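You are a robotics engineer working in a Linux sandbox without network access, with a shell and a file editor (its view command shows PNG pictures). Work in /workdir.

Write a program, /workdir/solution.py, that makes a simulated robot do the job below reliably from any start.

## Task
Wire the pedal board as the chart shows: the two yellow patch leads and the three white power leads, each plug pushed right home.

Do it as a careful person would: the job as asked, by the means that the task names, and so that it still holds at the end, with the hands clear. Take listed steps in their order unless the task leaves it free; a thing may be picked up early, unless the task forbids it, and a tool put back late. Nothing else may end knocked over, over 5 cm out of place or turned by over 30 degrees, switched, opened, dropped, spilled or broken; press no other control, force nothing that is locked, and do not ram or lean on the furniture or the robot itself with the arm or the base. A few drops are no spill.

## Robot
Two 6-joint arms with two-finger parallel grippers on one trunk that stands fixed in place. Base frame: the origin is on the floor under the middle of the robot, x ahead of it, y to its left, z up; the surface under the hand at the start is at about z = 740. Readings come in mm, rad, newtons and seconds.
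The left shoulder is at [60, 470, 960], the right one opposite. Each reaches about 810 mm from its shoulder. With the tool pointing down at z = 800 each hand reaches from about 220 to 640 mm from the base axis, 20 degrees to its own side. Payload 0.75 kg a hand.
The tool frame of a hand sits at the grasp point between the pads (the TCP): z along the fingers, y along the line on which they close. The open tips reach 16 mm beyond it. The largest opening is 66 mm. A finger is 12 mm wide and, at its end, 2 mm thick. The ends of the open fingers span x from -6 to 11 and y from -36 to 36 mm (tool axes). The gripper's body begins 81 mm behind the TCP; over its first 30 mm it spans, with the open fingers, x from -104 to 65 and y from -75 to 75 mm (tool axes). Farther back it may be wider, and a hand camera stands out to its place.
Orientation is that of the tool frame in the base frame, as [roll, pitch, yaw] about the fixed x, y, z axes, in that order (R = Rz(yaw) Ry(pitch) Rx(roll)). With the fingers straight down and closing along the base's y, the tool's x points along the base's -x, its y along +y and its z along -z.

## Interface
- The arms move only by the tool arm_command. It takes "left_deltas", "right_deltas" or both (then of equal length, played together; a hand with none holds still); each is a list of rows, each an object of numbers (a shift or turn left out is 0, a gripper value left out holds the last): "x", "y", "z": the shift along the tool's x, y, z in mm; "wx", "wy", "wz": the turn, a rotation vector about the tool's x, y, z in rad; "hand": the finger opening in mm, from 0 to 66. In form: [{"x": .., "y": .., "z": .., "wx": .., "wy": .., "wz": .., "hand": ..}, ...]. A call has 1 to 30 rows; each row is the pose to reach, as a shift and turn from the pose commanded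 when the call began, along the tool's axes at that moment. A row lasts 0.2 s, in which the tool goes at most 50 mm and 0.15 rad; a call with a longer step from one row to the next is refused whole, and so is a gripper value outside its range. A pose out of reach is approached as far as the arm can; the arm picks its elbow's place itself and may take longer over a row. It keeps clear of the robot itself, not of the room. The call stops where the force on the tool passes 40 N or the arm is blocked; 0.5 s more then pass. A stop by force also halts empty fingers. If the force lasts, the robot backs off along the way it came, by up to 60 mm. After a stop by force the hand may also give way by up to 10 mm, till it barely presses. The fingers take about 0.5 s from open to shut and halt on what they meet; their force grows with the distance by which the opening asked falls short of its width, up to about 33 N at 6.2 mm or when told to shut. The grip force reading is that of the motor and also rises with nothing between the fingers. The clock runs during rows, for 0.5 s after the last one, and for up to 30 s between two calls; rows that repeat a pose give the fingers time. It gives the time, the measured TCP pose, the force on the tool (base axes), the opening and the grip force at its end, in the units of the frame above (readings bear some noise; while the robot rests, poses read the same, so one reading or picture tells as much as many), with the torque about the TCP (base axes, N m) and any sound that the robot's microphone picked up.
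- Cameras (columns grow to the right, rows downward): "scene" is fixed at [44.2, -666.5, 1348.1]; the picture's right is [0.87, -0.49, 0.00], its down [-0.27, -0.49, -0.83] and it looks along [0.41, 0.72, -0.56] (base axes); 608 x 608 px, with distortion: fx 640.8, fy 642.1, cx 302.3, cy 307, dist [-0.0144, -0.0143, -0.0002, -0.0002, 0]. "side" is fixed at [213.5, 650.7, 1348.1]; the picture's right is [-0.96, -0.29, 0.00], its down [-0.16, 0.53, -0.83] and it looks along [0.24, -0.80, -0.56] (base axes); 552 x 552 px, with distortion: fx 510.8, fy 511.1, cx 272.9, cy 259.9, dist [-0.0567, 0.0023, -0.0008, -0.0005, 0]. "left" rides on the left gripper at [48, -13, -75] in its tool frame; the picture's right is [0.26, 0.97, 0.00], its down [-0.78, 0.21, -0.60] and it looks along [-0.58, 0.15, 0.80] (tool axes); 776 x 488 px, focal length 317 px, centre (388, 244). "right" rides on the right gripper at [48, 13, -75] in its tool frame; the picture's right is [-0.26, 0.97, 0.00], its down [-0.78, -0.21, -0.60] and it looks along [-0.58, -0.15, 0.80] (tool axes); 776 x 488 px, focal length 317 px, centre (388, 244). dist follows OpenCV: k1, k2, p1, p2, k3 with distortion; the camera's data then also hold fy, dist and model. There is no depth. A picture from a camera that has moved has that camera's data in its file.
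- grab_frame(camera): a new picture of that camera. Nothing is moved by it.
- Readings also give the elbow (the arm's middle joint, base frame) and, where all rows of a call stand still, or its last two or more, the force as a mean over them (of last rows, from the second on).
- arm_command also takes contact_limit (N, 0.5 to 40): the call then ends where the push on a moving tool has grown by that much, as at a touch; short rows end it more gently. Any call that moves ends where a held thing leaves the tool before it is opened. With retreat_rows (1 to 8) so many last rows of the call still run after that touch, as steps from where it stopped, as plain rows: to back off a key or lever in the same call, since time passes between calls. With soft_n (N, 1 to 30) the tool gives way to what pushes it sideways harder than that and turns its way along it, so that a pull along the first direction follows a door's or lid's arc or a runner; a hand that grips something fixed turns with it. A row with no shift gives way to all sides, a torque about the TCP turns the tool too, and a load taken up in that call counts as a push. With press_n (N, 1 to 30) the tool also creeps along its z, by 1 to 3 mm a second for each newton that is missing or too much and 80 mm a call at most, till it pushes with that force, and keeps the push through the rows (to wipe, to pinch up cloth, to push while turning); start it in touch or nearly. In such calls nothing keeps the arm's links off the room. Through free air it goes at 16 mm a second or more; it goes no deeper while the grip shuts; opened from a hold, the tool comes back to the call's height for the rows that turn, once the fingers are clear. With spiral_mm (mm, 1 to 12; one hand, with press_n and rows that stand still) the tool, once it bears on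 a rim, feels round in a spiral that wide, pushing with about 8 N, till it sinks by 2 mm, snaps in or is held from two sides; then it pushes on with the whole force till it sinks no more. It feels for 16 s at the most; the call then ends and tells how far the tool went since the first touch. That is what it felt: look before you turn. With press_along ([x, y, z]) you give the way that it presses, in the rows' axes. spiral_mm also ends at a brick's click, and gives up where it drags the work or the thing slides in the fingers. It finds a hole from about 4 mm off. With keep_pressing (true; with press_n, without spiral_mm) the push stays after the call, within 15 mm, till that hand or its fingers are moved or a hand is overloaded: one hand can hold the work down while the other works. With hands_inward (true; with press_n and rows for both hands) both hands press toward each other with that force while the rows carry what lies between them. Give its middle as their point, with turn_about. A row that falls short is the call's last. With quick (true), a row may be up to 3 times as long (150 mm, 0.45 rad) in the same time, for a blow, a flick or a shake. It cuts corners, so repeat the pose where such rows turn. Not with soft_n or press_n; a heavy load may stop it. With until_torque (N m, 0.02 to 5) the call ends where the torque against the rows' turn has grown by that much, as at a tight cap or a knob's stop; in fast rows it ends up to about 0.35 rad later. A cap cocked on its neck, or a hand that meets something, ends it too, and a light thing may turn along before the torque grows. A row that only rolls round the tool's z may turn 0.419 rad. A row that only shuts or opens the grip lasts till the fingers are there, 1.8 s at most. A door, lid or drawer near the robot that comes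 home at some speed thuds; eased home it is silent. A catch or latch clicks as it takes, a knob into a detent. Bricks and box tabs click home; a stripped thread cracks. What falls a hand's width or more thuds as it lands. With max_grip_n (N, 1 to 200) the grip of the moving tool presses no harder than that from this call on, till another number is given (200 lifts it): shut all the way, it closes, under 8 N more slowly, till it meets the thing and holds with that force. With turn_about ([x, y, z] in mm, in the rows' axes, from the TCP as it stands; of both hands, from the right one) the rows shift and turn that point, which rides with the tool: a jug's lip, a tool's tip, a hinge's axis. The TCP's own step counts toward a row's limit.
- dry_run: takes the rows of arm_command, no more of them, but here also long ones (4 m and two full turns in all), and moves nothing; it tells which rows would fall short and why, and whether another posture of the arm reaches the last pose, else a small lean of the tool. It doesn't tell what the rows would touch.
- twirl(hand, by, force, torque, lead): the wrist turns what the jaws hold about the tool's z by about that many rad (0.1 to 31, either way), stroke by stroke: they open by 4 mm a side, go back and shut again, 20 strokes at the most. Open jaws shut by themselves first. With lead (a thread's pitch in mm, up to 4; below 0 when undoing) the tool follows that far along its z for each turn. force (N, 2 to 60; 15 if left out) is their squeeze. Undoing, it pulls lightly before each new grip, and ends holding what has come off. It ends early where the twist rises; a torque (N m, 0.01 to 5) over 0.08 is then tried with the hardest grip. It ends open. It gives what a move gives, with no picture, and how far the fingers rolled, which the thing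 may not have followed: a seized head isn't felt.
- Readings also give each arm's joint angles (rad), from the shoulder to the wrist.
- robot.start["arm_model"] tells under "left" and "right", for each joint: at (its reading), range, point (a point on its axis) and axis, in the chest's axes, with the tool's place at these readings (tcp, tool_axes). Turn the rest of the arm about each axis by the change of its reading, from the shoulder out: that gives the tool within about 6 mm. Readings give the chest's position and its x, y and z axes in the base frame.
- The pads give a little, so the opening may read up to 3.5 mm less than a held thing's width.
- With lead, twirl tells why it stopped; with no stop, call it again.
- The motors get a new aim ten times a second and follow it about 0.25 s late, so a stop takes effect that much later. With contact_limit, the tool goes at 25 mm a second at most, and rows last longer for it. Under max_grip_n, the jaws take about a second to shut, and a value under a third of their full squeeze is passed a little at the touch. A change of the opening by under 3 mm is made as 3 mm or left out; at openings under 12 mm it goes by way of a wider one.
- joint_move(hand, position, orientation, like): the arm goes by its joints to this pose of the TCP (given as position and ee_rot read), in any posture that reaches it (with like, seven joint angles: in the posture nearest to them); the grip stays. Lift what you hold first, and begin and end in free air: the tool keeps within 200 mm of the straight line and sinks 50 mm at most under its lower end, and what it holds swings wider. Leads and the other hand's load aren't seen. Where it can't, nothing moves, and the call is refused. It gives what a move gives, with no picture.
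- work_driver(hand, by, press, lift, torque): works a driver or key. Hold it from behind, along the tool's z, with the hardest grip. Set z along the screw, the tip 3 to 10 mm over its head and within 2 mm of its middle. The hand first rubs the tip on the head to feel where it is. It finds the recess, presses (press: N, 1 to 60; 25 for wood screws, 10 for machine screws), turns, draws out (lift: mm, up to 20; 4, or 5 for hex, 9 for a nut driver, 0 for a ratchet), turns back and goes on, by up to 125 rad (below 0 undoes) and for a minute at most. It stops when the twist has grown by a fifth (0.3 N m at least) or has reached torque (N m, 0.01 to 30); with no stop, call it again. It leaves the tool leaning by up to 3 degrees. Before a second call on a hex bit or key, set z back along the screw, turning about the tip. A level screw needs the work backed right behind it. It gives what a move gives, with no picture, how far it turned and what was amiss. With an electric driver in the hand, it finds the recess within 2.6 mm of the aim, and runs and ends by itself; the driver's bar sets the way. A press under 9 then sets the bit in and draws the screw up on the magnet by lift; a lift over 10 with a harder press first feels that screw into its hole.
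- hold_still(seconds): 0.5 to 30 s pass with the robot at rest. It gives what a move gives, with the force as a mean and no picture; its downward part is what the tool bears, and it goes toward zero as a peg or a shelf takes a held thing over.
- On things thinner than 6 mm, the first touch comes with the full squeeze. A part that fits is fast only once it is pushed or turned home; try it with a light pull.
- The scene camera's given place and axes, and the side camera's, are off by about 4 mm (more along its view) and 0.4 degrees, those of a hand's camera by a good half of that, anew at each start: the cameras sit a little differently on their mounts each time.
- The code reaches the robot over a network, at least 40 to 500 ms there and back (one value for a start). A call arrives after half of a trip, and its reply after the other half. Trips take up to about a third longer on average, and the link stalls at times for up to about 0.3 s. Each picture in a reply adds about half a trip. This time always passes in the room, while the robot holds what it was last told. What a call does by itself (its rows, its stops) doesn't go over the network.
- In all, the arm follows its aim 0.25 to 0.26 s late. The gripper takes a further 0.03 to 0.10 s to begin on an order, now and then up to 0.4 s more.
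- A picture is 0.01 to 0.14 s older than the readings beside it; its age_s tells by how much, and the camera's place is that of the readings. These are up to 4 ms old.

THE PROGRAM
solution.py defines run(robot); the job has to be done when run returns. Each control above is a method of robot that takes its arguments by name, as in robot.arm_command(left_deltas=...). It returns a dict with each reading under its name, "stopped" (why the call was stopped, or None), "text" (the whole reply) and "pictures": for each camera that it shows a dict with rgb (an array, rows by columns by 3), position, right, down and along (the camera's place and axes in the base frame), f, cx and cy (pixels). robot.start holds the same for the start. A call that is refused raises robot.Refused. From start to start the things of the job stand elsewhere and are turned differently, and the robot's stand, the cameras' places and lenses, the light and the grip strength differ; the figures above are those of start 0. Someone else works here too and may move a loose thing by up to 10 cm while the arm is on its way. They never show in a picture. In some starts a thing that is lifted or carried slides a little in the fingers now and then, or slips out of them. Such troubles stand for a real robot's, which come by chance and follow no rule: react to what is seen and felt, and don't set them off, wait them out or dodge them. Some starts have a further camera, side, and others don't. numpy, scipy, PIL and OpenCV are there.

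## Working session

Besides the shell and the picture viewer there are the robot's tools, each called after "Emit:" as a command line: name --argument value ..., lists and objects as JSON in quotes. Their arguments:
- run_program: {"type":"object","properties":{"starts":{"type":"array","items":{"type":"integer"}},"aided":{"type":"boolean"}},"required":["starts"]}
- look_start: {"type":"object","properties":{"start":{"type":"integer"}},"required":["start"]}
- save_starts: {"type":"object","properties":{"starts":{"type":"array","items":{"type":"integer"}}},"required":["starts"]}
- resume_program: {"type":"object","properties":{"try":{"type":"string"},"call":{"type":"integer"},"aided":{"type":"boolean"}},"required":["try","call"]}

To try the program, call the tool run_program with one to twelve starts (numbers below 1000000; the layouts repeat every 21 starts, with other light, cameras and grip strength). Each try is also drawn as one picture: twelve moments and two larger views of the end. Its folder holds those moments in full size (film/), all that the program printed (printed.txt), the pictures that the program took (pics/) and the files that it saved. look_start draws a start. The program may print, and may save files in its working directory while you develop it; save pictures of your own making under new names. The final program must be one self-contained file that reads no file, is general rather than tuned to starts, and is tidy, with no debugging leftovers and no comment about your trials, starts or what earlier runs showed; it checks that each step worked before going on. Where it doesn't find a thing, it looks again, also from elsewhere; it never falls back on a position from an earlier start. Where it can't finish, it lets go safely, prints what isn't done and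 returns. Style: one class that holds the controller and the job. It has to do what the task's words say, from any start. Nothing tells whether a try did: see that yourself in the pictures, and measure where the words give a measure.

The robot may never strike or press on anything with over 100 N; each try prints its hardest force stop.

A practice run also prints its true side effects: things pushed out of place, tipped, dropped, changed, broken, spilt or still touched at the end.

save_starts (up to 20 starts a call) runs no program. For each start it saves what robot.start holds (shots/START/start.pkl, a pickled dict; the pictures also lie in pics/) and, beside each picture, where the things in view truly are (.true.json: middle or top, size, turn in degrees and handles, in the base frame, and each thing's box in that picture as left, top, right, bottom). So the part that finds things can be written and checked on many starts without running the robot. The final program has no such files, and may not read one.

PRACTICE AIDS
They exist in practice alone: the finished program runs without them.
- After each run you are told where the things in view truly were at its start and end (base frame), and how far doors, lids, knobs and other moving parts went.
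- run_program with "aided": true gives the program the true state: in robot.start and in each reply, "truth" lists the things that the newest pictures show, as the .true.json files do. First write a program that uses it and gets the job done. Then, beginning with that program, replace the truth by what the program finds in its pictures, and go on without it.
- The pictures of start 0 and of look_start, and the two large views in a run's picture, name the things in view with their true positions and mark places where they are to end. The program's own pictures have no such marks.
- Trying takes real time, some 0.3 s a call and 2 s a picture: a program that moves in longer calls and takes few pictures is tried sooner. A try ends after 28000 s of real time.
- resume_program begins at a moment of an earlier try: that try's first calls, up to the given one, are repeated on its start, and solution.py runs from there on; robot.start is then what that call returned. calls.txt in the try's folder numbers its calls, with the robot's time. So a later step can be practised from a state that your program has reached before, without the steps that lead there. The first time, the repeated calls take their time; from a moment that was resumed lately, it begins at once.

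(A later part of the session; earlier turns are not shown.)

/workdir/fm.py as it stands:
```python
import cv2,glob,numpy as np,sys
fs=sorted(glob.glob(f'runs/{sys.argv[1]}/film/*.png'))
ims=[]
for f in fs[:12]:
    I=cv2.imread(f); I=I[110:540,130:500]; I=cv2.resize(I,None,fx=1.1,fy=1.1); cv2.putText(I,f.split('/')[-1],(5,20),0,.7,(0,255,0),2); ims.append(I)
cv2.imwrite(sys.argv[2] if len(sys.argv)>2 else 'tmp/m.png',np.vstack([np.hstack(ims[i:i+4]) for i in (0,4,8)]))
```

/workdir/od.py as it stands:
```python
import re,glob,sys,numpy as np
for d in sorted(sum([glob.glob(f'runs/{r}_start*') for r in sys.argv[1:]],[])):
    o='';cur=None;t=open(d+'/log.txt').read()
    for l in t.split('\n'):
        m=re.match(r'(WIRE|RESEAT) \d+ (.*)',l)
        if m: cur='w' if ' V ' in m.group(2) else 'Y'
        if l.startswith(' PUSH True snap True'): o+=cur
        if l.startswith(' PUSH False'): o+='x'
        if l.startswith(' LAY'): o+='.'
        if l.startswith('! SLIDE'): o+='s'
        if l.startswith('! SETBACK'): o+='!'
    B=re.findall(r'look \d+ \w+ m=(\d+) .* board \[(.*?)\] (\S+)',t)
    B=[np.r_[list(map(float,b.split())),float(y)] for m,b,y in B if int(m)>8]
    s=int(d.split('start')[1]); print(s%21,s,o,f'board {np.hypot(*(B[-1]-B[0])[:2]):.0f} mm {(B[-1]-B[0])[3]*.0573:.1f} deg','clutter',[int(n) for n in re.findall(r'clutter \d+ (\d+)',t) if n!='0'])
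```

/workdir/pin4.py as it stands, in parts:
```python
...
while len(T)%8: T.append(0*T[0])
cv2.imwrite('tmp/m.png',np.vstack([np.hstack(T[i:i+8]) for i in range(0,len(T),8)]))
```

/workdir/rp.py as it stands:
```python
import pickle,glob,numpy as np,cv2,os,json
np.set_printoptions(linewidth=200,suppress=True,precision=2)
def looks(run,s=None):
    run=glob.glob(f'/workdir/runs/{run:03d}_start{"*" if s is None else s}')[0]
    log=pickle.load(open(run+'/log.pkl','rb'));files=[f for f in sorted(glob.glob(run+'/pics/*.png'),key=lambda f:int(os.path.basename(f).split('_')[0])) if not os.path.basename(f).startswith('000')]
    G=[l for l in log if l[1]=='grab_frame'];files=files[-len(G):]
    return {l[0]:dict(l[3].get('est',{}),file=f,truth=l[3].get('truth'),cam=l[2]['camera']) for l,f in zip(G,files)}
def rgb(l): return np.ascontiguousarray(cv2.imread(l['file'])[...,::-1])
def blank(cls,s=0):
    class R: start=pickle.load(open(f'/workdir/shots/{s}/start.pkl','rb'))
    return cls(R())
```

Emit:
run_program --starts '[203,224,245,266,110,200,221,206,211,122,227,248]' --aided true

```text
start 203: the program ran to its end; ended at 754 s after 408 calls; force stops 0; side effects: none; picture: runs/032_start203/film.png
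truly, at the start (base frame, mm): yellow patch lead middle [315.0, 273.0, 743.0]; yellow patch plug middle [421.0, 234.0, 747.0], turned 57.0 degrees; yellow patch plug middle [395.0, 193.0, 747.0], turned 57.0 degrees; yellow patch lead middle [332.0, 37.0, 743.0]; yellow patch plug middle [445.0, 34.0, 747.0], turned 76.0 degrees; yellow patch plug middle [434.0, -13.0, 747.0], turned 76.0 degrees; white power lead middle [304.0, 360.0, 742.0]; white power plug middle [417.0, 353.0, 745.0], turned 74.0 degrees; white power plug middle [404.0, 307.0, 745.0], turned 74.0 degrees; white power lead middle [368.0, 127.0, 742.0]; white power plug middle [480.0, 146.0, 745.0], turned 87.0 degrees; white power plug middle [477.0, 98.0, 745.0], turned 87.0 degrees; white power lead middle [368.0, -173.0, 742.0]; white power plug middle [457.0, -103.0, 745.0], turned 116.0 degrees; white power plug middle [478.0, -146.0, 745.0], turned 116.0 degrees; blue-tipped pole piece middle [416.0, 505.0, 754.0], turned -90.0 degrees
truly, at the end (base frame, mm): yellow patch lead middle [456.0, 212.0, 768.0]; yellow patch plug middle [558.0, 299.0, 786.0], turned 89.0 degrees; yellow patch plug middle [554.0, 120.0, 786.0], turned 88.0 degrees; yellow patch lead middle [443.0, 18.0, 765.0]; yellow patch plug middle [552.0, 40.0, 786.0], turned 89.0 degrees; yellow patch plug middle [551.0, -10.0, 786.0], turned 89.0 degrees; white power lead middle [440.0, 295.0, 765.0]; white power plug middle [549.0, 340.0, 786.0], turned 89.0 degrees; white power plug middle [547.0, 250.0, 786.0], turned 89.0 degrees; white power lead middle [437.0, 124.0, 763.0]; white power plug middle [545.0, 170.0, 786.0], turned 89.0 degrees; white power plug middle [543.0, 80.0, 786.0], turned 89.0 degrees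; white power lead middle [455.0, 82.0, 773.0]; white power plug middle [545.0, 210.0, 787.0], turned 89.0 degrees; white power plug middle [539.0, -50.0, 786.0], turned 88.0 degrees; brown flat box left front ear middle [410.0, -362.0, 741.0], turned to -0.0 degrees (shut 90.0, open 0.0)
truly, parts that move: brown flat box inner wall turns from 90 (shut) to 0 (open) degrees: -0 at the start, -0 to -0 on the way, -0 at the end; brown flat box left front ear turns from 90 (shut) to 0 (open) degrees: -0 at the start, -0 to -0 on the way, -0 at the end

start 224: the program ran to its end; ended at 790 s after 436 calls; force stops 0; side effects: none; picture: runs/032_start224/film.png
truly, at the start (base frame, mm): yellow patch lead middle [315.0, 273.0, 743.0]; yellow patch plug middle [421.0, 234.0, 747.0], turned 57.0 degrees; yellow patch plug middle [395.0, 193.0, 747.0], turned 57.0 degrees; yellow patch lead middle [332.0, 37.0, 743.0]; yellow patch plug middle [445.0, 34.0, 747.0], turned 76.0 degrees; yellow patch plug middle [434.0, -12.0, 747.0], turned 76.0 degrees; white power lead middle [304.0, 361.0, 742.0]; white power plug middle [417.0, 353.0, 745.0], turned 74.0 degrees; white power plug middle [404.0, 307.0, 745.0], turned 74.0 degrees; white power lead middle [368.0, 127.0, 742.0]; white power plug middle [480.0, 146.0, 745.0], turned 87.0 degrees; white power plug middle [477.0, 98.0, 745.0], turned 87.0 degrees; white power lead middle [368.0, -173.0, 742.0]; white power plug middle [457.0, -102.0, 745.0], turned 116.0 degrees; white power plug middle [478.0, -146.0, 745.0], turned 116.0 degrees; blue-tipped pole piece middle [416.0, 505.0, 754.0], turned -90.0 degrees
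truly, at the end (base frame, mm): yellow patch lead middle [456.0, 211.0, 768.0]; yellow patch plug middle [558.0, 300.0, 786.0], turned 89.0 degrees; yellow patch plug middle [554.0, 120.0, 786.0], turned 88.0 degrees; yellow patch lead middle [443.0, 19.0, 765.0]; yellow patch plug middle [552.0, 40.0, 786.0], turned 89.0 degrees; yellow patch plug middle [551.0, -10.0, 786.0], turned 89.0 degrees; white power lead middle [440.0, 295.0, 765.0]; white power plug middle [548.0, 340.0, 786.0], turned 89.0 degrees; white power plug middle [546.0, 250.0, 786.0], turned 89.0 degrees; white power lead middle [437.0, 124.0, 763.0]; white power plug middle [544.0, 170.0, 786.0], turned 89.0 degrees; white power plug middle [542.0, 80.0, 786.0], turned 89.0 degrees; white power lead middle [455.0, 82.0, 773.0]; white power plug middle [545.0, 210.0, 786.0], turned 89.0 degrees; white power plug middle [539.0, -50.0, 786.0], turned 88.0 degrees; brown flat box left front ear middle [410.0, -362.0, 741.0], turned to -0.0 degrees (shut 90.0, open 0.0)
truly, parts that move: brown flat box inner wall turns from 90 (shut) to 0 (open) degrees: -0 at the start, -0 to -0 on the way, -0 at the end; brown flat box left front ear turns from 90 (shut) to 0 (open) degrees: -0 at the start, -0 to -0 on the way, -0 at the end

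start 245: the program ran to its end; ended at 792 s after 425 calls; force stops 0; side effects: none; picture: runs/032_start245/film.png
truly, at the start (base frame, mm): yellow patch lead middle [315.0, 273.0, 743.0]; yellow patch plug middle [421.0, 234.0, 747.0], turned 57.0 degrees; yellow patch plug middle [395.0, 193.0, 747.0], turned 57.0 degrees; yellow patch lead middle [332.0, 37.0, 743.0]; yellow patch plug middle [445.0, 34.0, 747.0], turned 76.0 degrees; yellow patch plug middle [434.0, -13.0, 747.0], turned 76.0 degrees; white power lead middle [304.0, 360.0, 742.0]; white power plug middle [417.0, 353.0, 745.0], turned 74.0 degrees; white power plug middle [404.0, 307.0, 745.0], turned 74.0 degrees; white power lead middle [368.0, 127.0, 742.0]; white power plug middle [480.0, 146.0, 745.0], turned 87.0 degrees; white power plug middle [477.0, 98.0, 745.0], turned 87.0 degrees; white power lead middle [368.0, -173.0, 742.0]; white power plug middle [457.0, -103.0, 745.0], turned 116.0 degrees; white power plug middle [478.0, -146.0, 745.0], turned 116.0 degrees; red-tipped pole piece middle [380.0, 505.0, 754.0], turned -90.0 degrees
truly, at the end (base frame, mm): yellow patch lead middle [460.0, 214.0, 767.0]; yellow patch plug middle [563.0, 300.0, 786.0], turned 88.0 degrees; yellow patch plug middle [556.0, 121.0, 786.0], turned 88.0 degrees; yellow patch lead middle [445.0, 20.0, 765.0]; yellow patch plug middle [553.0, 41.0, 786.0], turned 88.0 degrees; yellow patch plug middle [552.0, -9.0, 786.0], turned 88.0 degrees; white power lead middle [445.0, 300.0, 765.0]; white power plug middle [554.0, 341.0, 786.0], turned 88.0 degrees; white power plug middle [551.0, 251.0, 786.0], turned 88.0 degrees; white power lead middle [440.0, 137.0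, 762.0]; white power plug middle [548.0, 171.0, 786.0], turned 88.0 degrees; white power plug middle [545.0, 81.0, 785.0], turned 88.0 degrees; white power lead middle [457.0, 84.0, 772.0]; white power plug middle [549.0, 211.0, 786.0], turned 88.0 degrees; white power plug middle [540.0, -49.0, 786.0], turned 88.0 degrees; brown flat box left front ear middle [410.0, -362.0, 741.0], turned to -0.0 degrees (shut 90.0, open 0.0)
truly, parts that move: brown flat box inner wall turns from 90 (shut) to 0 (open) degrees: -0 at the start, -0 to -0 on the way, -0 at the end; brown flat box left front ear turns from 90 (shut) to 0 (open) degrees: -0 at the start, -0 to -0 on the way, -0 at the end

start 266: the program ran to its end; ended at 699 s after 408 calls; force stops 0; side effects: none; picture: runs/032_start266/film.png
truly, at the start (base frame, mm): yellow patch lead middle [315.0, 273.0, 743.0]; yellow patch plug middle [421.0, 234.0, 747.0], turned 57.0 degrees; yellow patch plug middle [395.0, 193.0, 747.0], turned 57.0 degrees; yellow patch lead middle [332.0, 37.0, 743.0]; yellow patch plug middle [445.0, 34.0, 747.0], turned 76.0 degrees; yellow patch plug middle [434.0, -13.0, 747.0], turned 76.0 degrees; white power lead middle [304.0, 360.0, 742.0]; white power plug middle [417.0, 353.0, 745.0], turned 74.0 degrees; white power plug middle [404.0, 307.0, 745.0], turned 74.0 degrees; white power lead middle [368.0, 127.0, 742.0]; white power plug middle [480.0, 146.0, 745.0], turned 87.0 degrees; white power plug middle [477.0, 98.0, 745.0], turned 87.0 degrees; white power lead middle [368.0, -173.0, 742.0]; white power plug middle [457.0, -103.0, 745.0], turned 116.0 degrees; white power plug middle [478.0, -146.0, 745.0], turned 116.0 degrees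; pedal board middle [613.0, 143.0, 782.0], turned -91.0 degrees
truly, at the end (base frame, mm): yellow patch lead middle [455.0, 212.0, 769.0]; yellow patch plug middle [558.0, 299.0, 786.0], turned 89.0 degrees; yellow patch plug middle [554.0, 120.0, 786.0], turned 88.0 degrees; yellow patch lead middle [452.0, 41.0, 779.0]; yellow patch plug middle [551.0, 40.0, 786.0], turned 89.0 degrees; yellow patch plug middle [550.0, -10.0, 786.0], turned 89.0 degrees; white power lead middle [440.0, 294.0, 764.0]; white power plug middle [549.0, 340.0, 786.0], turned 89.0 degrees; white power plug middle [546.0, 250.0, 786.0], turned 89.0 degrees; white power lead middle [437.0, 125.0, 762.0]; white power plug middle [544.0, 170.0, 786.0], turned 89.0 degrees; white power plug middle [542.0, 80.0, 786.0], turned 88.0 degrees; white power lead middle [454.0, 81.0, 788.0]; white power plug middle [545.0, 210.0, 786.0], turned 90.0 degrees; white power plug middle [539.0, -50.0, 786.0], turned 87.0 degrees; brown flat box left front ear middle [410.0, -362.0, 741.0], turned to -0.0 degrees (shut 90.0, open 0.0)
truly, parts that move: brown flat box inner wall turns from 90 (shut) to 0 (open) degrees: -0 at the start, -0 to -0 on the way, -0 at the end; brown flat box left front ear turns from 90 (shut) to 0 (open) degrees: -0 at the start, -0 to -0 on the way, -0 at the end

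start 110: the program ran to its end; ended at 679 s after 391 calls; force stops 0; side effects: none; picture: runs/032_start110/film.png
truly, at the start (base frame, mm): yellow patch lead middle [301.0, 197.0, 743.0]; yellow patch plug middle [414.0, 191.0, 747.0], turned 75.0 degrees; yellow patch plug middle [402.0, 145.0, 747.0], turned 75.0 degrees; yellow patch lead middle [308.0, -9.0, 744.0]; yellow patch plug middle [421.0, -5.0, 747.0], turned 82.0 degrees; yellow patch plug middle [412.0, -52.0, 747.0], turned 79.0 degrees; white power lead middle [307.0, 331.0, 742.0]; white power plug middle [418.0, 308.0, 745.0], turned 66.0 degrees; white power plug middle [398.0, 264.0, 745.0], turned 66.0 degrees; white power lead middle [332.0, 56.0, 742.0]; white power plug middle [441.0, 85.0, 745.0], turned 93.0 degrees; white power plug middle [444.0, 37.0, 745.0], turned 93.0 degrees; white power lead middle [284.0, -168.0, 742.0]; white power plug middle [385.0, -119.0, 745.0], turned 104.0 degrees; white power plug middle [397.0, -165.0, 745.0], turned 104.0 degrees; white rewound pickup middle [490.0, -313.0, 749.0], turned -6.0 degrees
truly, at the end (base frame, mm): yellow patch lead middle [416.0, 149.0, 768.0]; yellow patch plug middle [510.0, 246.0, 786.0], turned 94.0 degrees; yellow patch plug middle [522.0, 66.0, 786.0], turned 93.0 degrees; yellow patch lead middle [421.0, -44.0, 765.0]; yellow patch plug middle [527.0, -14.0, 786.0], turned 94.0 degrees; yellow patch plug middle [531.0, -63.0, 786.0], turned 94.0 degrees; white power lead middle [394.0, 230.0, 764.0]; white power plug middle [497.0, 285.0, 786.0], turned 94.0 degrees; white power plug middle [503.0, 195.0, 786.0], turned 94.0 degrees; white power lead middle [405.0, 60.0,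 763.0]; white power plug middle [508.0, 115.0, 786.0], turned 94.0 degrees; white power plug middle [514.0, 26.0, 786.0], turned 94.0 degrees; white power lead middle [427.0, 20.0, 774.0]; white power plug middle [506.0, 155.0, 787.0], turned 95.0 degrees; white power plug middle [523.0, -104.0, 786.0], turned 94.0 degrees; white rewound pickup middle [490.0, -313.0, 749.0], turned -6.0 degrees
truly, parts that move: brown flat box left front ear turns from 90 (shut) to 0 (open) degrees: -0 at the start, -0 to -0 on the way, -0 at the end

start 200: the program ran to its end; ended at 801 s after 431 calls; force stops 0; side effects: none; picture: runs/032_start200/film.png
truly, at the start (base frame, mm): yellow patch lead middle [322.0, 215.0, 745.0]; yellow patch plug middle [429.0, 247.0, 747.0], turned 97.0 degrees; yellow patch plug middle [435.0, 212.0, 747.0], turned 98.0 degrees; yellow patch lead middle [259.0, -16.0, 744.0]; yellow patch plug middle [351.0, 52.0, 747.0], turned 115.0 degrees; yellow patch plug middle [370.0, 7.0, 747.0], turned 111.0 degrees; white power lead middle [349.0, 317.0, 742.0]; white power plug middle [458.0, 346.0, 745.0], turned 92.0 degrees; white power plug middle [460.0, 298.0, 745.0], turned 92.0 degrees; white power lead middle [291.0, 208.0, 743.0]; white power plug middle [396.0, 170.0, 746.0], turned 59.0 degrees; white power plug middle [370.0, 126.0, 745.0], turned 59.0 degrees; white power lead middle [293.0, -56.0, 742.0]; white power plug middle [406.0, -46.0, 745.0], turned 84.0 degrees; white power plug middle [400.0, -94.0, 745.0], turned 82.0 degrees; blue-tipped pole piece middle [366.0, 505.0, 754.0], turned -90.0 degrees
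truly, at the end (base frame, mm): yellow patch lead middle [425.0, 178.0, 768.0]; yellow patch plug middle [530.0, 261.0, 786.0], turned 87.0 degrees; yellow patch plug middle [520.0, 81.0, 786.0], turned 87.0 degrees; yellow patch lead middle [408.0, -9.0, 763.0]; yellow patch plug middle [516.0, 1.0, 786.0], turned 87.0 degrees; yellow patch plug middle [513.0, -49.0, 786.0], turned 87.0 degrees; white power lead middle [412.0, 259.0, 765.0]; white power plug middle [522.0, 301.0, 786.0], turned 87.0 degrees; white power plug middle [517.0, 211.0, 786.0], turned 87.0 degrees; white power lead middle [404.0, 99.0, 762.0]; white power plug middle [512.0, 131.0, 786.0], turned 87.0 degrees; white power plug middle [507.0, 42.0, 786.0], turned 87.0 degrees; white power lead middle [421.0, 47.0, 771.0]; white power plug middle [515.0, 171.0, 786.0], turned 87.0 degrees; white power plug middle [500.0, -88.0, 786.0], turned 86.0 degrees; white rewound pickup middle [490.0, -263.0, 749.0], turned -6.0 degrees
truly, parts that move: brown flat box left front ear turns from 90 (shut) to 0 (open) degrees: -0 at the start, -0 to -0 on the way, -0 at the end

start 221: the program ran to its end; ended at 837 s after 460 calls; force stops 0; side effects: none; picture: runs/032_start221/film.png
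truly, at the start (base frame, mm): yellow patch lead middle [322.0, 215.0, 745.0]; yellow patch plug middle [428.0, 247.0, 747.0], turned 97.0 degrees; yellow patch plug middle [435.0, 212.0, 747.0], turned 98.0 degrees; yellow patch lead middle [260.0, -16.0, 744.0]; yellow patch plug middle [351.0, 52.0, 747.0], turned 115.0 degrees; yellow patch plug middle [370.0, 7.0, 747.0], turned 111.0 degrees; white power lead middle [348.0, 317.0, 742.0]; white power plug middle [458.0, 346.0, 745.0], turned 93.0 degrees; white power plug middle [460.0, 298.0, 745.0], turned 92.0 degrees; white power lead middle [290.0, 208.0, 743.0]; white power plug middle [396.0, 170.0, 746.0], turned 59.0 degrees; white power plug middle [370.0, 126.0, 745.0], turned 59.0 degrees; white power lead middle [293.0, -56.0, 742.0]; white power plug middle [406.0, -46.0, 745.0], turned 84.0 degrees; white power plug middle [400.0, -94.0, 745.0], turned 82.0 degrees; pedal board middle [580.0, 103.0, 782.0], turned -93.0 degrees
truly, at the end (base frame, mm): yellow patch lead middle [425.0, 178.0, 769.0]; yellow patch plug middle [530.0, 261.0, 786.0], turned 87.0 degrees; yellow patch plug middle [520.0, 81.0, 786.0], turned 87.0 degrees; yellow patch lead middle [410.0, -10.0, 761.0]; yellow patch plug middle [516.0, 1.0, 786.0], turned 87.0 degrees; yellow patch plug middle [513.0, -49.0, 786.0], turned 87.0 degrees; white power lead middle [412.0, 259.0, 766.0]; white power plug middle [521.0, 301.0, 786.0], turned 87.0 degrees; white power plug middle [517.0, 211.0, 786.0], turned 87.0 degrees; white power lead middle [405.0, 101.0, 761.0]; white power plug middle [512.0, 132.0, 786.0], turned 87.0 degrees; white power plug middle [508.0, 42.0, 786.0], turned 87.0 degrees; white power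 lead middle [423.0, 47.0, 767.0]; white power plug middle [515.0, 171.0, 786.0], turned 87.0 degrees; white power plug middle [500.0, -88.0, 786.0], turned 86.0 degrees; white rewound pickup middle [490.0, -263.0, 749.0], turned -6.0 degrees
truly, parts that move: brown flat box left front ear turns from 90 (shut) to 0 (open) degrees: -0 at the start, -0 to -0 on the way, -0 at the end; brown flat box left side turns from 90 (shut) to 0 (open) degrees: 0 at the start, 0 to 0 on the way, 0 at the end

start 206: the program ran to its end; ended at 1057 s after 501 calls; force stops 0; side effects: none; picture: runs/032_start206/film.png
truly, at the start (base frame, mm): yellow patch lead middle [286.0, 134.0, 743.0]; yellow patch plug middle [398.0, 121.0, 747.0], turned 71.0 degrees; yellow patch plug middle [383.0, 76.0, 747.0], turned 71.0 degrees; yellow patch lead middle [283.0, -79.0, 746.0]; yellow patch plug middle [392.0, -124.0, 747.0], turned 57.0 degrees; yellow patch plug middle [354.0, -162.0, 747.0], turned 57.0 degrees; white power lead middle [338.0, 262.0, 742.0]; white power plug middle [451.0, 266.0, 745.0], turned 80.0 degrees; white power plug middle [442.0, 219.0, 745.0], turned 80.0 degrees; white power lead middle [352.0, -83.0, 743.0]; white power plug middle [454.0, -46.0, 745.0], turned 92.0 degrees; white power plug middle [469.0, -94.0, 745.0], turned 96.0 degrees; white power lead middle [365.0, -150.0, 743.0]; white power plug middle [476.0, -171.0, 745.0], turned 67.0 degrees; white power plug middle [457.0, -215.0, 745.0], turned 67.0 degrees; red-tipped pole piece middle [330.0, 355.0, 754.0], turned -90.0 degrees
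truly, at the end (base frame, mm): yellow patch lead middle [427.0, 59.0, 767.0]; yellow patch plug middle [530.0, 143.0, 786.0], turned 88.0 degrees; yellow patch plug middle [522.0, -36.0, 786.0], turned 87.0 degrees; yellow patch lead middle [409.0, -133.0, 770.0]; yellow patch plug middle [519.0, -116.0, 786.0], turned 87.0 degrees; yellow patch plug middle [517.0, -166.0, 786.0], turned 87.0 degrees; white power lead middle [412.0, 145.0, 766.0]; white power plug middle [522.0, 184.0, 786.0], turned 88.0 degrees; white power plug middle [518.0, 94.0, 786.0], turned 87.0 degrees; white power lead middle [418.0, -19.0, 764.0]; white power plug middle [514.0, 14.0, 786.0], turned 88.0 degrees; white power plug middle [510.0, -76.0, 786.0], turned 87.0 degrees; white power lead middle [424.0, -72.0, 771.0]; white power plug middle [516.0, 53.0, 786.0], turned 90.0 degrees; white power plug middle [505.0, -206.0, 786.0], turned 87.0 degrees; red-tipped pole piece middle [330.0, 355.0, 754.0], turned -90.0 degrees
truly, parts that move: brown flat box left front ear turns from 90 (shut) to 0 (open) degrees: -0 at the start, -0 to -0 on the way, -0 at the end

start 211: the program ran to its end; ended at 688 s after 381 calls; force stops 0; side effects: none; picture: runs/032_start211/film.png
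truly, at the start (base frame, mm): yellow patch lead middle [315.0, 102.0, 743.0]; yellow patch plug middle [426.0, 83.0, 747.0], turned 68.0 degrees; yellow patch plug middle [408.0, 38.0, 747.0], turned 68.0 degrees; yellow patch lead middle [301.0, -116.0, 743.0]; yellow patch plug middle [412.0, -98.0, 747.0], turned 87.0 degrees; yellow patch plug middle [409.0, -146.0, 747.0], turned 87.0 degrees; white power lead middle [271.0, 186.0, 742.0]; white power plug middle [384.0, 184.0, 745.0], turned 77.0 degrees; white power plug middle [373.0, 138.0, 745.0], turned 77.0 degrees; white power lead middle [315.0, -39.0, 742.0]; white power plug middle [425.0, -11.0, 745.0], turned 92.0 degrees; white power plug middle [426.0, -59.0, 745.0], turned 92.0 degrees; white power lead middle [313.0, -239.0, 742.0]; white power plug middle [426.0, -237.0, 745.0], turned 79.0 degrees; white power plug middle [416.0, -284.0, 745.0], turned 79.0 degrees; pedal board middle [559.0, -19.0, 782.0], turned -85.0 degrees
truly, at the end (base frame, mm): yellow patch lead middle [397.0, 31.0, 767.0]; yellow patch plug middle [489.0, 131.0, 786.0], turned 95.0 degrees; yellow patch plug middle [503.0, -49.0, 786.0], turned 94.0 degrees; yellow patch lead middle [404.0, -164.0, 768.0]; yellow patch plug middle [510.0, -128.0, 786.0], turned 94.0 degrees; yellow patch plug middle [514.0, -178.0, 786.0], turned 95.0 degrees; white power lead middle [373.0, 114.0, 764.0]; white power plug middle [476.0, 170.0, 786.0], turned 95.0 degrees; white power plug middle [483.0, 80.0, 786.0], turned 94.0 degrees; white power lead middle [387.0, -56.0, 763.0]; white power plug middle [489.0, 0.0, 786.0], turned 94.0 degrees; white power plug middle [496.0, -89.0, 786.0], turned 95.0 degrees; white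 power lead middle [410.0, -95.0, 771.0]; white power plug middle [486.0, 40.0, 785.0], turned 95.0 degrees; white power plug middle [507.0, -219.0, 786.0], turned 94.0 degrees; red-tipped pole piece middle [330.0, 355.0, 754.0], turned -90.0 degrees
truly, parts that move: brown flat box left front ear turns from 90 (shut) to 0 (open) degrees: -0 at the start, -0 to -0 on the way, -0 at the end

start 122: the program ran to its end; ended at 1035 s after 517 calls; force stops 0; side effects: none; picture: runs/032_start122/film.png
truly, at the start (base frame, mm): yellow patch lead middle [286.0, 134.0, 743.0]; yellow patch plug middle [398.0, 121.0, 747.0], turned 71.0 degrees; yellow patch plug middle [383.0, 76.0, 747.0], turned 71.0 degrees; yellow patch lead middle [283.0, -79.0, 746.0]; yellow patch plug middle [392.0, -124.0, 747.0], turned 57.0 degrees; yellow patch plug middle [354.0, -162.0, 747.0], turned 57.0 degrees; white power lead middle [338.0, 262.0, 742.0]; white power plug middle [451.0, 266.0, 745.0], turned 80.0 degrees; white power plug middle [442.0, 219.0, 745.0], turned 80.0 degrees; white power lead middle [352.0, -83.0, 743.0]; white power plug middle [454.0, -46.0, 745.0], turned 92.0 degrees; white power plug middle [469.0, -94.0, 745.0], turned 96.0 degrees; white power lead middle [365.0, -150.0, 743.0]; white power plug middle [476.0, -171.0, 745.0], turned 67.0 degrees; white power plug middle [457.0, -215.0, 745.0], turned 67.0 degrees; pedal board middle [582.0, -14.0, 782.0], turned -93.0 degrees
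truly, at the end (base frame, mm): yellow patch lead middle [427.0, 56.0, 766.0]; yellow patch plug middle [530.0, 143.0, 786.0], turned 88.0 degrees; yellow patch plug middle [523.0, -36.0, 786.0], turned 87.0 degrees; yellow patch lead middle [409.0, -135.0, 770.0]; yellow patch plug middle [519.0, -116.0, 786.0], turned 87.0 degrees; yellow patch plug middle [517.0, -166.0, 786.0], turned 87.0 degrees; white power lead middle [413.0, 140.0, 764.0]; white power plug middle [522.0, 184.0, 786.0], turned 88.0 degrees; white power plug middle [518.0, 94.0, 786.0], turned 88.0 degrees; white power lead middle [418.0, -18.0, 763.0]; white power plug middle [515.0, 14.0, 786.0], turned 88.0 degrees; white power plug middle [511.0, -76.0, 786.0], turned 87.0 degrees; white power lead middle [425.0, -72.0, 770.0]; white power plug middle [516.0, 53.0, 786.0], turned 91.0 degrees; white power plug middle [505.0, -206.0, 786.0], turned 87.0 degrees; red-tipped pole piece middle [330.0, 355.0, 754.0], turned -90.0 degrees
truly, parts that move: brown flat box left front ear turns from 90 (shut) to 0 (open) degrees: -0 at the start, -0 to -0 on the way, -0 at the end

start 227: the program ran to its end; ended at 2826 s after 1308 calls; force stops 0; side effects: none; picture: runs/032_start227/film.png
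truly, at the start (base frame, mm): yellow patch lead middle [286.0, 134.0, 743.0]; yellow patch plug middle [398.0, 121.0, 747.0], turned 71.0 degrees; yellow patch plug middle [383.0, 76.0, 747.0], turned 71.0 degrees; yellow patch lead middle [283.0, -79.0, 746.0]; yellow patch plug middle [392.0, -124.0, 747.0], turned 57.0 degrees; yellow patch plug middle [354.0, -162.0, 747.0], turned 57.0 degrees; white power lead middle [338.0, 263.0, 742.0]; white power plug middle [451.0, 267.0, 745.0], turned 80.0 degrees; white power plug middle [442.0, 219.0, 745.0], turned 80.0 degrees; white power lead middle [352.0, -83.0, 743.0]; white power plug middle [454.0, -46.0, 745.0], turned 92.0 degrees; white power plug middle [469.0, -93.0, 745.0], turned 96.0 degrees; white power lead middle [365.0, -150.0, 743.0]; white power plug middle [476.0, -171.0, 745.0], turned 67.0 degrees; white power plug middle [457.0, -215.0, 745.0], turned 67.0 degrees; white rewound pickup middle [490.0, -413.0, 749.0], turned -6.0 degrees
truly, at the end (base frame, mm): yellow patch lead middle [438.0, 34.0, 772.0]; yellow patch plug middle [531.0, 144.0, 786.0], turned 88.0 degrees; yellow patch plug middle [522.0, -36.0, 786.0], turned 88.0 degrees; yellow patch lead middle [414.0, -120.0, 764.0]; yellow patch plug middle [519.0, -116.0, 786.0], turned 87.0 degrees; yellow patch plug middle [517.0, -166.0, 786.0], turned 87.0 degrees; white power lead middle [413.0, 142.0, 765.0]; white power plug middle [522.0, 184.0, 786.0], turned 87.0 degrees; white power plug middle [518.0, 94.0, 786.0], turned 87.0 degrees; white power lead middle [417.0, -60.0, 765.0]; white power plug middle [513.0, -51.0, 760.0], turned 48.0 degrees; white power plug middle [510.0, -75.0, 786.0], turned 85.0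 degrees; white power lead middle [434.0, -80.0, 774.0]; white power plug middle [516.0, 53.0, 786.0], turned 90.0 degrees; white power plug middle [505.0, -205.0, 786.0], turned 87.0 degrees; red-tipped pole piece middle [330.0, 355.0, 754.0], turned -90.0 degrees
truly, parts that move: brown flat box left front ear turns from 90 (shut) to 0 (open) degrees: -0 at the start, -0 to -0 on the way, -0 at the end

start 248: the program ran to its end; ended at 1217 s after 648 calls; force stops 1, the hardest at 40 N; side effects: none; picture: runs/032_start248/film.png
truly, at the start (base frame, mm): yellow patch lead middle [286.0, 134.0, 743.0]; yellow patch plug middle [398.0, 121.0, 747.0], turned 71.0 degrees; yellow patch plug middle [383.0, 76.0, 747.0], turned 71.0 degrees; yellow patch lead middle [283.0, -79.0, 746.0]; yellow patch plug middle [392.0, -124.0, 747.0], turned 57.0 degrees; yellow patch plug middle [354.0, -162.0, 747.0], turned 57.0 degrees; white power lead middle [338.0, 262.0, 742.0]; white power plug middle [451.0, 266.0, 745.0], turned 80.0 degrees; white power plug middle [442.0, 219.0, 745.0], turned 80.0 degrees; white power lead middle [352.0, -83.0, 743.0]; white power plug middle [454.0, -46.0, 745.0], turned 92.0 degrees; white power plug middle [469.0, -94.0, 745.0], turned 96.0 degrees; white power lead middle [365.0, -150.0, 743.0]; white power plug middle [476.0, -171.0, 745.0], turned 67.0 degrees; white power plug middle [457.0, -215.0, 745.0], turned 67.0 degrees; pedal board middle [582.0, -14.0, 782.0], turned -93.0 degrees
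truly, at the end (base frame, mm): yellow patch lead middle [432.0, 43.0, 775.0]; yellow patch plug middle [530.0, 143.0, 786.0], turned 88.0 degrees; yellow patch plug middle [522.0, -37.0, 786.0], turned 88.0 degrees; yellow patch lead middle [411.0, -131.0, 765.0]; yellow patch plug middle [519.0, -116.0, 786.0], turned 87.0 degrees; yellow patch plug middle [517.0, -166.0, 786.0], turned 87.0 degrees; white power lead middle [412.0, 140.0, 766.0]; white power plug middle [522.0, 184.0, 786.0], turned 88.0 degrees; white power plug middle [518.0, 94.0, 786.0], turned 87.0 degrees; white power lead middle [416.0, -28.0, 763.0]; white power plug middle [514.0, 14.0, 786.0], turned 89.0 degrees; white power plug middle [510.0, -74.0, 786.0], turned 82.0 degrees; white power lead middle [434.0, -76.0, 776.0]; white power plug middle [516.0, 53.0, 786.0], turned 89.0 degrees; white power plug middle [505.0, -206.0, 786.0], turned 87.0 degrees; red-tipped pole piece middle [330.0, 355.0, 754.0], turned -90.0 degrees
truly, parts that move: brown flat box left front ear turns from 90 (shut) to 0 (open) degrees: -0 at the start, -0 to -0 on the way, -0 at the end
```

```bash
cd /workdir; python3 od.py 032 | cut -c1-200; for s in 227 248; do echo == $s; grep "^WIRE\|^RESEAT\|^! \|^Setback\|^INSPECT\|^ LAY\|^Not" runs/032_start$s/log.txt | grep -v "^! SETBACK" | cut -c1-110 | head -75; done
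```

```text
5 110 ..YYYYwwww.ww board 11 mm -1.0 deg clutter []
17 122 ......s.YYYYwwwwww board 4 mm -0.1 deg clutter [35]
11 200 ....YYsYYwwwwww board 1 mm 0.1 deg clutter [5, 23, 7]
14 203 ..YYsYYwwww.ww board 3 mm -0.1 deg clutter [58, 6]
17 206 ......sYYYYwwwwww board 7 mm 0.5 deg clutter [55, 1]
1 211 .YY!!!YYwwwwww board 11 mm -0.9 deg clutter []
11 221 ....YYsssYYwwwwww board 5 mm 0.2 deg clutter [2, 29, 29, 26, 26]
14 224 ..YYssYYwwww.xww board 3 mm 0.5 deg clutter [48, 36, 39, 6]
17 227 ......s.sYYYY!.wwwwws!sw!!!!!s!s!!!!!!!!!!!!!!!!!!!!!!!!!! board 6 mm -0.3 deg clutter [45, 79, 114, 11, 50, 66, 74, 83]
14 245 ..YYsYYwwww.wsw board 3 mm -0.7 deg clutter [58, 14]
17 248 .....sYY.YYw!!wwwws!!sww board 5 mm 0.0 deg clutter [41, 160, 28, 39]
14 266 ..YsYYYwwww.ww board 10 mm 0.0 deg clutter [18, 1]
== 227
WIRE 14 DELAY 12 V -195.0 real 138 SHIFT
 LAY 24 [-91.6 -281.6 -40.5 -0.5 0.0]
WIRE 32 POWER 18 V 25.0 real 272 SHIFT
 LAY 43 [-101.0 33.2 -40.5 0.3 0.0]
WIRE 55 POWER 12 V 65.0 real 404 SHIFT
 LAY 65 [-74.2 -236.6 -40.5 -0.5 0.0]
WIRE 77 CHORUS 18 V -65.0 real 525 SHIFT
 LAY 87 [-84.5 -42.6 -40.5 0.2 0.0]
WIRE 97 CHORUS 18 V -65.0 real 643 SHIFT
 LAY 107 [-122.4 -34.7 -40.5 0.4 0.0]
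WIRE 119 POWER 18 V 25.0 real 791 SHIFT
 LAY 132 [-64.8 38.5 -40.5 0.5 0.0]
WIRE 144 DELAY IN -155.0 real 952
! SLIDE 146 DELAY IN site 10 by [51 -8]
WIRE 166 POWER 12 V 65.0 real 1076 SHIFT
 LAY 176 [-85.4 -253.3 -40.5 -0.7 0.0]
WIRE 190 DELAY IN -155.0 real 1209
! SLIDE 192 DELAY IN site -19 by [-35 -6]
WIRE 208 DELAY IN -155.0 real 1300
WIRE 250 CHORUS OUT -105.0 real 1528
WIRE 289 CHORUS IN -25.0 real 1733
WIRE 328 FUZZ OUT 155.0 real 1921
WIRE 361 CHORUS 18 V -65.0 real 2097
Setback: the plug sits badly in the fingers
 LAY 377 [-77.0 -7.1 -40.5 0.9 0.0]
WIRE 387 POWER 9 V 105.0 real 2356
WIRE 415 FUZZ 9 V 195.0 real 2499
WIRE 443 POWER 18 V 25.0 real 2652
WIRE 475 POWER 12 V 65.0 real 2846
WIRE 508 DELAY 12 V -195.0 real 3057
WIRE 540 CHORUS 18 V -65.0 real 3269
! SLIDE 543 CHORUS 18 V site 0 by [-23 -27]
! TEXT 552 heard: pop
INSPECT 570 y155:-0.2 y-25:0.1 y-105:-0.2 y-155:-0.1 w25:None w-65:None w195:-0.2 w105:-0.2 w65:0.4 w-195:-0.2
RESEAT 570 POWER 18 V None
Setback: the plug is not where it was
WIRE 577 CHORUS 18 V -65.0 real 3497
! SLIDE 580 CHORUS 18 V site 10 by [-3 25]
WIRE 600 CHORUS 18 V -65.0 real 3665
WIRE 654 POWER 18 V 25.0 real 3986
Setback: the plug is not to be seen
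WIRE 679 POWER 18 V 25.0 real 4094
Setback: the plug is not to be seen
WIRE 704 POWER 18 V 25.0 real 4197
Setback: the plug is not to be seen
WIRE 729 POWER 18 V 25.0 real 4306
Setback: the plug is not to be seen
WIRE 754 POWER 18 V 25.0 real 4417
Setback: the plug is not to be seen
WIRE 766 POWER 18 V 25.0 real 4472
! SLIDE 769 POWER 18 V site -10 by [51 4]
Setback: the plug is out of reach
WIRE 769 POWER 18 V 25.0 real 4486
! SLIDE 771 POWER 18 V site -19 by [21 13]
Setback: the plug is out of reach
WIRE 771 POWER 18 V 25.0 real 4492
Setback: the plug is out of reach
WIRE 773 POWER 18 V 25.0 real 4500
Setback: the plug is not where it was
WIRE 798 POWER 18 V 25.0 real 4613
Setback: the plug is not to be seen
WIRE 801 POWER 18 V 25.0 real 4629
Setback: the plug is not where it was
WIRE 826 POWER 18 V 25.0 real 4737
Setback: the plug is not to be seen
WIRE 850 POWER 18 V 25.0 real 4855
Setback: the plug is not to be seen
WIRE 874 POWER 18 V 25.0 real 4932
Setback: the plug is not to be seen
WIRE 898 POWER 18 V 25.0 real 4996
Setback: the plug is not to be seen
WIRE 922 POWER 18 V 25.0 real 5057
Setback: the plug is not to be seen
WIRE 946 POWER 18 V 25.0 real 5118
Setback: the plug is not to be seen
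== 248
WIRE 14 DELAY 12 V -195.0 real 135 SHIFT
 LAY 24 [-91.7 -281.5 -40.5 -0.5 0.0]
WIRE 32 POWER 18 V 25.0 real 238 SHIFT
 LAY 42 [-101.2 33.3 -40.5 0.3 0.0]
WIRE 54 POWER 12 V 65.0 real 355 SHIFT
 LAY 64 [-74.7 -236.7 -40.5 -0.5 0.0]
WIRE 76 CHORUS 18 V -65.0 real 477 SHIFT
 LAY 86 [-85.6 -42.5 -40.5 0.2 0.0]
WIRE 96 CHORUS 18 V -65.0 real 583 SHIFT
 LAY 106 [-121.7 -35.3 -40.5 0.4 0.0]
WIRE 118 DELAY IN -155.0 real 713
! SLIDE 120 DELAY IN site -19 by [10 -34]
WIRE 138 DELAY IN -155.0 real 834
WIRE 179 CHORUS OUT -105.0 real 1033
WIRE 216 POWER 18 V 25.0 real 1182 SHIFT
 LAY 228 [-63.4 37.3 -40.5 0.5 0.0]
WIRE 238 CHORUS IN -25.0 real 1287
WIRE 278 FUZZ OUT 155.0 real 1478
WIRE 317 POWER 18 V 25.0 real 1667
WIRE 347 CHORUS 18 V -65.0 real 1823
Setback: something is in the way of the fingers
! TEXT 358 right hand out of reach, approached as far as the arm can: row 1 (row 1: the arm can't take that po
Setback: the arm did not get there
WIRE 364 POWER 9 V 105.0 real 1914
WIRE 396 FUZZ 9 V 195.0 real 2052
WIRE 423 POWER 12 V 65.0 real 2194
WIRE 451 DELAY 12 V -195.0 real 2355
WIRE 480 CHORUS 18 V -65.0 real 2520
! SLIDE 482 CHORUS 18 V site 10 by [-31 -16]
! TEXT 485 heard: pop
! STOP 488 stopped in row 4 (left hand): the force on the tool passed its limit at 40 N (the readings are from
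! TEXT 488 stopped in row 4 (left hand): the force on the tool passed its limit at 40 N (the readings are from
Setback: stopped in row 4 (left hand): the force on the tool passed its limit at 40 N (the readings are from a
INSPECT 508 y-105:-0.1 y-155:0.1 y155:1.1 y-25:0.3 w195:-0.1 w105:-0.1 w25:None w-65:None w65:-0.2 w-195:-0.0
RESEAT 508 FUZZ OUT 1.1265053598354469
INSPECT 535 y-105:-0.2 y-155:0.1 y155:0.5 y-25:0.1 w195:-0.1 w105:0.0 w25:None w-65:None w65:-0.2 w-195:-0.0
RESEAT 535 POWER 18 V None
Setback: the plug is not where it was
WIRE 566 CHORUS 18 V -65.0 real 2930
! SLIDE 569 CHORUS 18 V site 10 by [-3 -25]
WIRE 582 CHORUS 18 V -65.0 real 3024
WIRE 610 POWER 18 V 25.0 real 3179
INSPECT 646 y-105:-0.0 y-155:0.2 y155:0.3 y-25:0.2 w195:0.0 w105:0.1 w25:0.1 w-65:0.5 w65:0.4 w-195:-0.1
```

```bash
cd /workdir && python3 fm.py 032_start227 tmp/a.png
```

```text
(no output)
```

View /workdir/tmp/a.png

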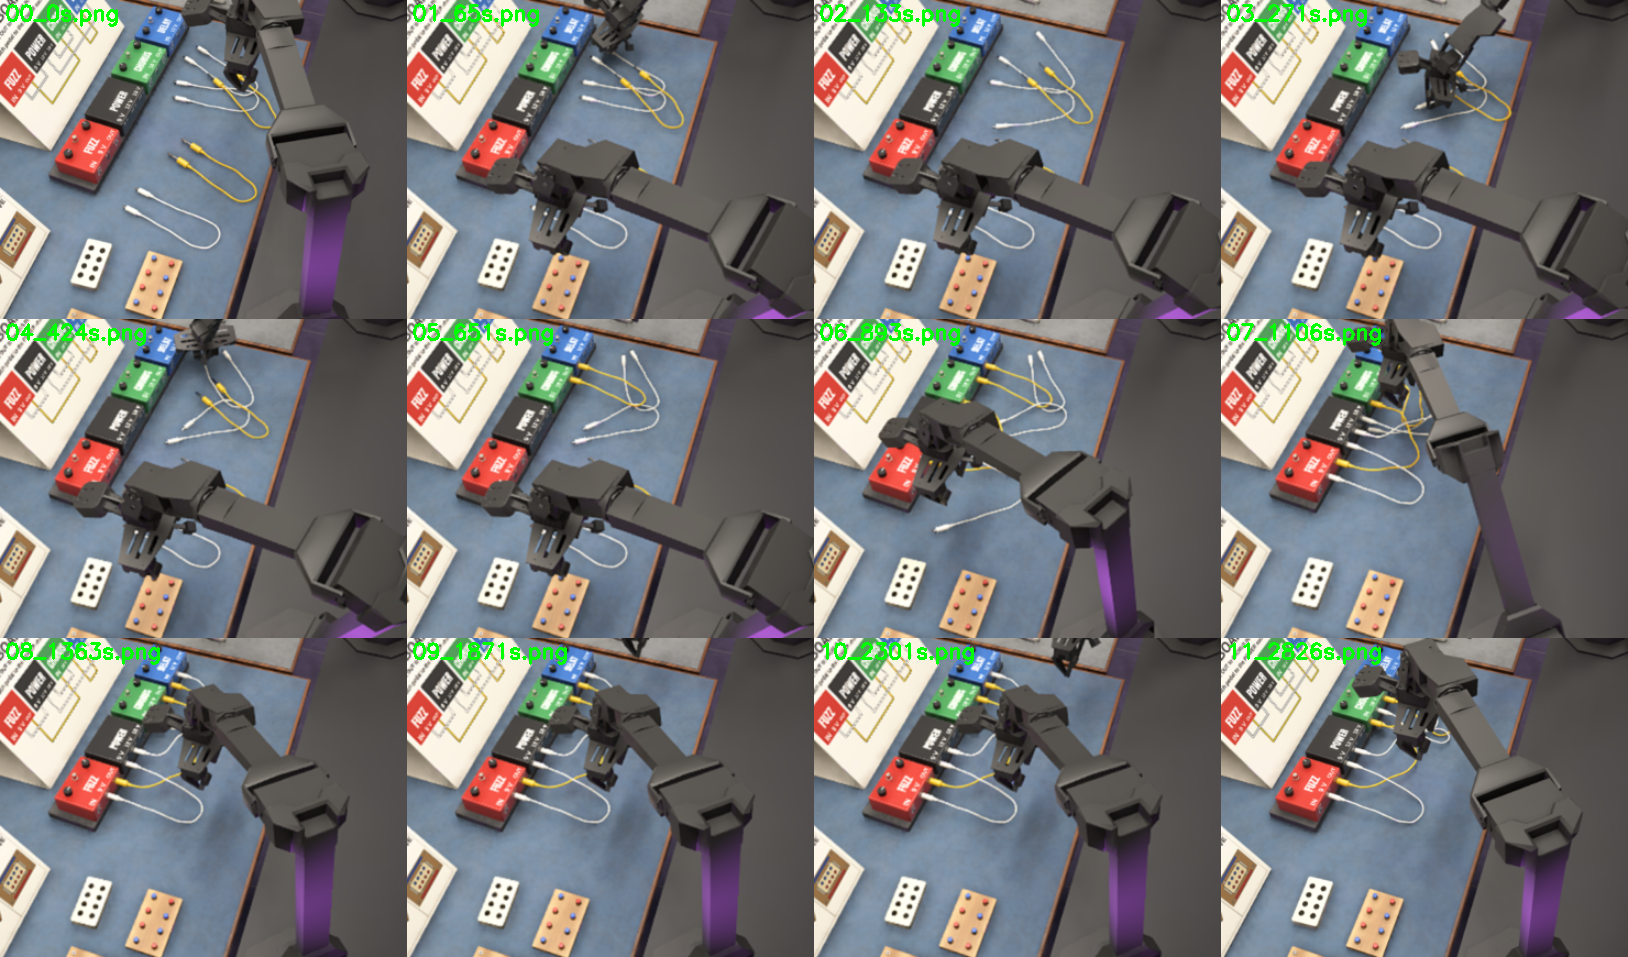

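```bash
cd /workdir && cat > lm.py <<'E'
from rp import *
import sys
run,s=int(sys.argv[1]),int(sys.argv[2]); L=looks(run,s); ns=[n for n in L if any(a<=n<=b for a,b in eval(sys.argv[3]))][:12]
ims=[]
for n in ns:
    I=np.ascontiguousarray(cv2.resize(rgb(L[n])[::-1,::-1,::-1],None,fx=.72,fy=.72,interpolation=cv2.INTER_AREA)); cv2.putText(I,f"{n} {L[n]['cam']}",(5,20),0,.7,(0,255,0),2); ims.append(I)
while len(ims)%3: ims.append(0*ims[0])
cv2.imwrite(sys.argv[4] if len(sys.argv)>4 else 'tmp/m.png',np.vstack([np.hstack(ims[i:i+3]) for i in range(0,len(ims),3)]))
E
python3 lm.py 32 227 "[(361,376),(540,560)]"; awk '/^WIRE 540/,/^INSPECT 570/' runs/032_start227/log.txt | head -16 | cut -c1-170;  awk '/^WIRE 361/,/^WIRE 387/' runs/032_start227/log.txt | head -20 | cut -c1-170
```

```text
WIRE 540 CHORUS 18 V -65.0 real 3269
    look 543 left m=10 tcp [-111.3 32.3 140.9] corr [-0.1 -0.0 0.2] [0 -0 1] board [-2.1 -51.6 2.1] -49.4
     fit white [-11.0 22.0 -40.5] [5.0 0.1] 0.7
  clutter 543 11 pin 11
! SLIDE 543 CHORUS 18 V site 0 by [-23 -27]
    look 546 right m=3 tcp [-75.8 15.0 24.8] corr [0.2 -0.4 0.0] [-2 -0 2] board [-2.2 -51.6 2.0] -49.4
     fit white [-9.7 21.2 -40.1] [6.9 -3.0] 0.77
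    look 548 right m=2 tcp [-50.4 22.9 -4.7] corr [-0.1 -0.0 0.0] [-0 0 0] board [-2.1 -51.5 2.0] -49.4
     fit white [-9.3 21.5 -40.2] [6.2 -1.9] 0.73
! TEXT 552 heard: pop
    look 556 right m=11 tcp [-111.0 -25.7 137.5] corr [-0.1 0.4 0.1] [2 -0 -1] board [-2.1 -51.5 2.0] -49.4
     seen w[-30 1 6]0.98/174 w[-16 -19 351]0.82/172 w[-92 -10 189]0.75/107 w[-44 -420 177]0.75/84 | gaps y-25:0.3 y-105:-0.2
    look 558 right m=8 tcp [-108.3 -177.7 140.7] corr [0.3 0.3 0.5] [1 -2 1] board [-2.1 -51.5 2.0] -49.3
     seen | gaps y-25:0.3 y-105:-0.2 y-155:-0.1 w-195:-0.2
    look 561 left m=13 tcp [-112.6 43.7 138.3] corr [-0.1 -0.5 0.1] [-0 -1 1] board [-2.1 -51.5 2.0] -49.3
     seen | gaps y-25:0.3 y-105:-0.2 y-155:-0.1 w105:-0.1 w65:0.4 w-195:-0.2
WIRE 361 CHORUS 18 V -65.0 real 2097
    look 364 right m=11 tcp [-125.7 -13.8 136.1] corr [0.1 -0.3 -0.7] [-1 1 -3] board [-2.5 -51.5 2.6] -49.1
     fit white [-76.7 -7.0 -40.5] [49.5 -0.1] 0.91
  clutter 364 114 pin 0
 PICK 364 right tilt 30 at [-77 -7 50]
    look 366 right m=6 tcp [-82.4 -18.5 31.2] corr [0.3 -0.7 0.5] [-1 -1 2] board [-2.4 -51.4 2.5] -49.0
     fit white [-76.8 -6.9 -40.1] [50.1 0.2] 0.95
    look 368 right m=5 tcp [-83.3 -19.1 -5.9] corr [0.3 -0.0 0.1] [0 0 -1] board [-2.4 -51.5 2.4] -49.1
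     fit white [-77.0 -7.1 -40.3] [49.8 -1.3] 0.86
   picked 5.4 pitch 0 tilt 30 373 [-82.9 -17.9 -22.6]  F [-1.8 -3.8 11.4] w 9.8 33.0
    look 376 right m=9 tcp [-52.3 -53.6 36.7] corr [0.0 0.4 -0.1] [1 -1 3] board [-2.4 -51.4 2.5] -49.1
     fit white [14.4 0.4 -14.8] [-0.3 7.7] 0.59
! SETBACK 376 ['advance', 'wire', 'wire', 'approach', 'see_hold']
Setback: the plug sits badly in the fingers
 LAY 377 [-77.0 -7.1 -40.5 0.9 0.0]
    look 384 left m=15 tcp [-112.7 45.5 135.7] corr [0.0 -0.3 0.3] [-1 -1 -0] board [-2.4 -51.5 2.5] -49.1
     seen w[-81 225 352]0.98/144 w[-72 41 40]0.95/141 w[-74 273 352]0.95/134 w[-73 -12 46]0.82/129 w[-78 380 278]0.61/106 | gaps y155:0.0 y-25:-0.3 y-105:-0.1 y-155:-0.2
    look 387 right m=13 tcp [-133.9 -24.2 134.0] corr [-0.4 0.2 -0.0] [-0 0 -1] board [-2.4 -51.4 2.5] -49.1
     seen w[-72 40 40]0.91/174 w[-77 -263 296]0.95/148 w[-95 -286 306]0.93/149 w[-73 -12 45]0.91/124 w[-45 -420 176]0.70/87 | gaps y155:0.0 y-25:-0.3 y-105:0.0 y-155:-0.2
  loose w[-72 40 40]>25 w[-73 -12 45]>-65 w[-74 273 352]>195 w[-81 225 352]>105 w[-77 -263 296]>65 w[-95 -286 306]>-195
```

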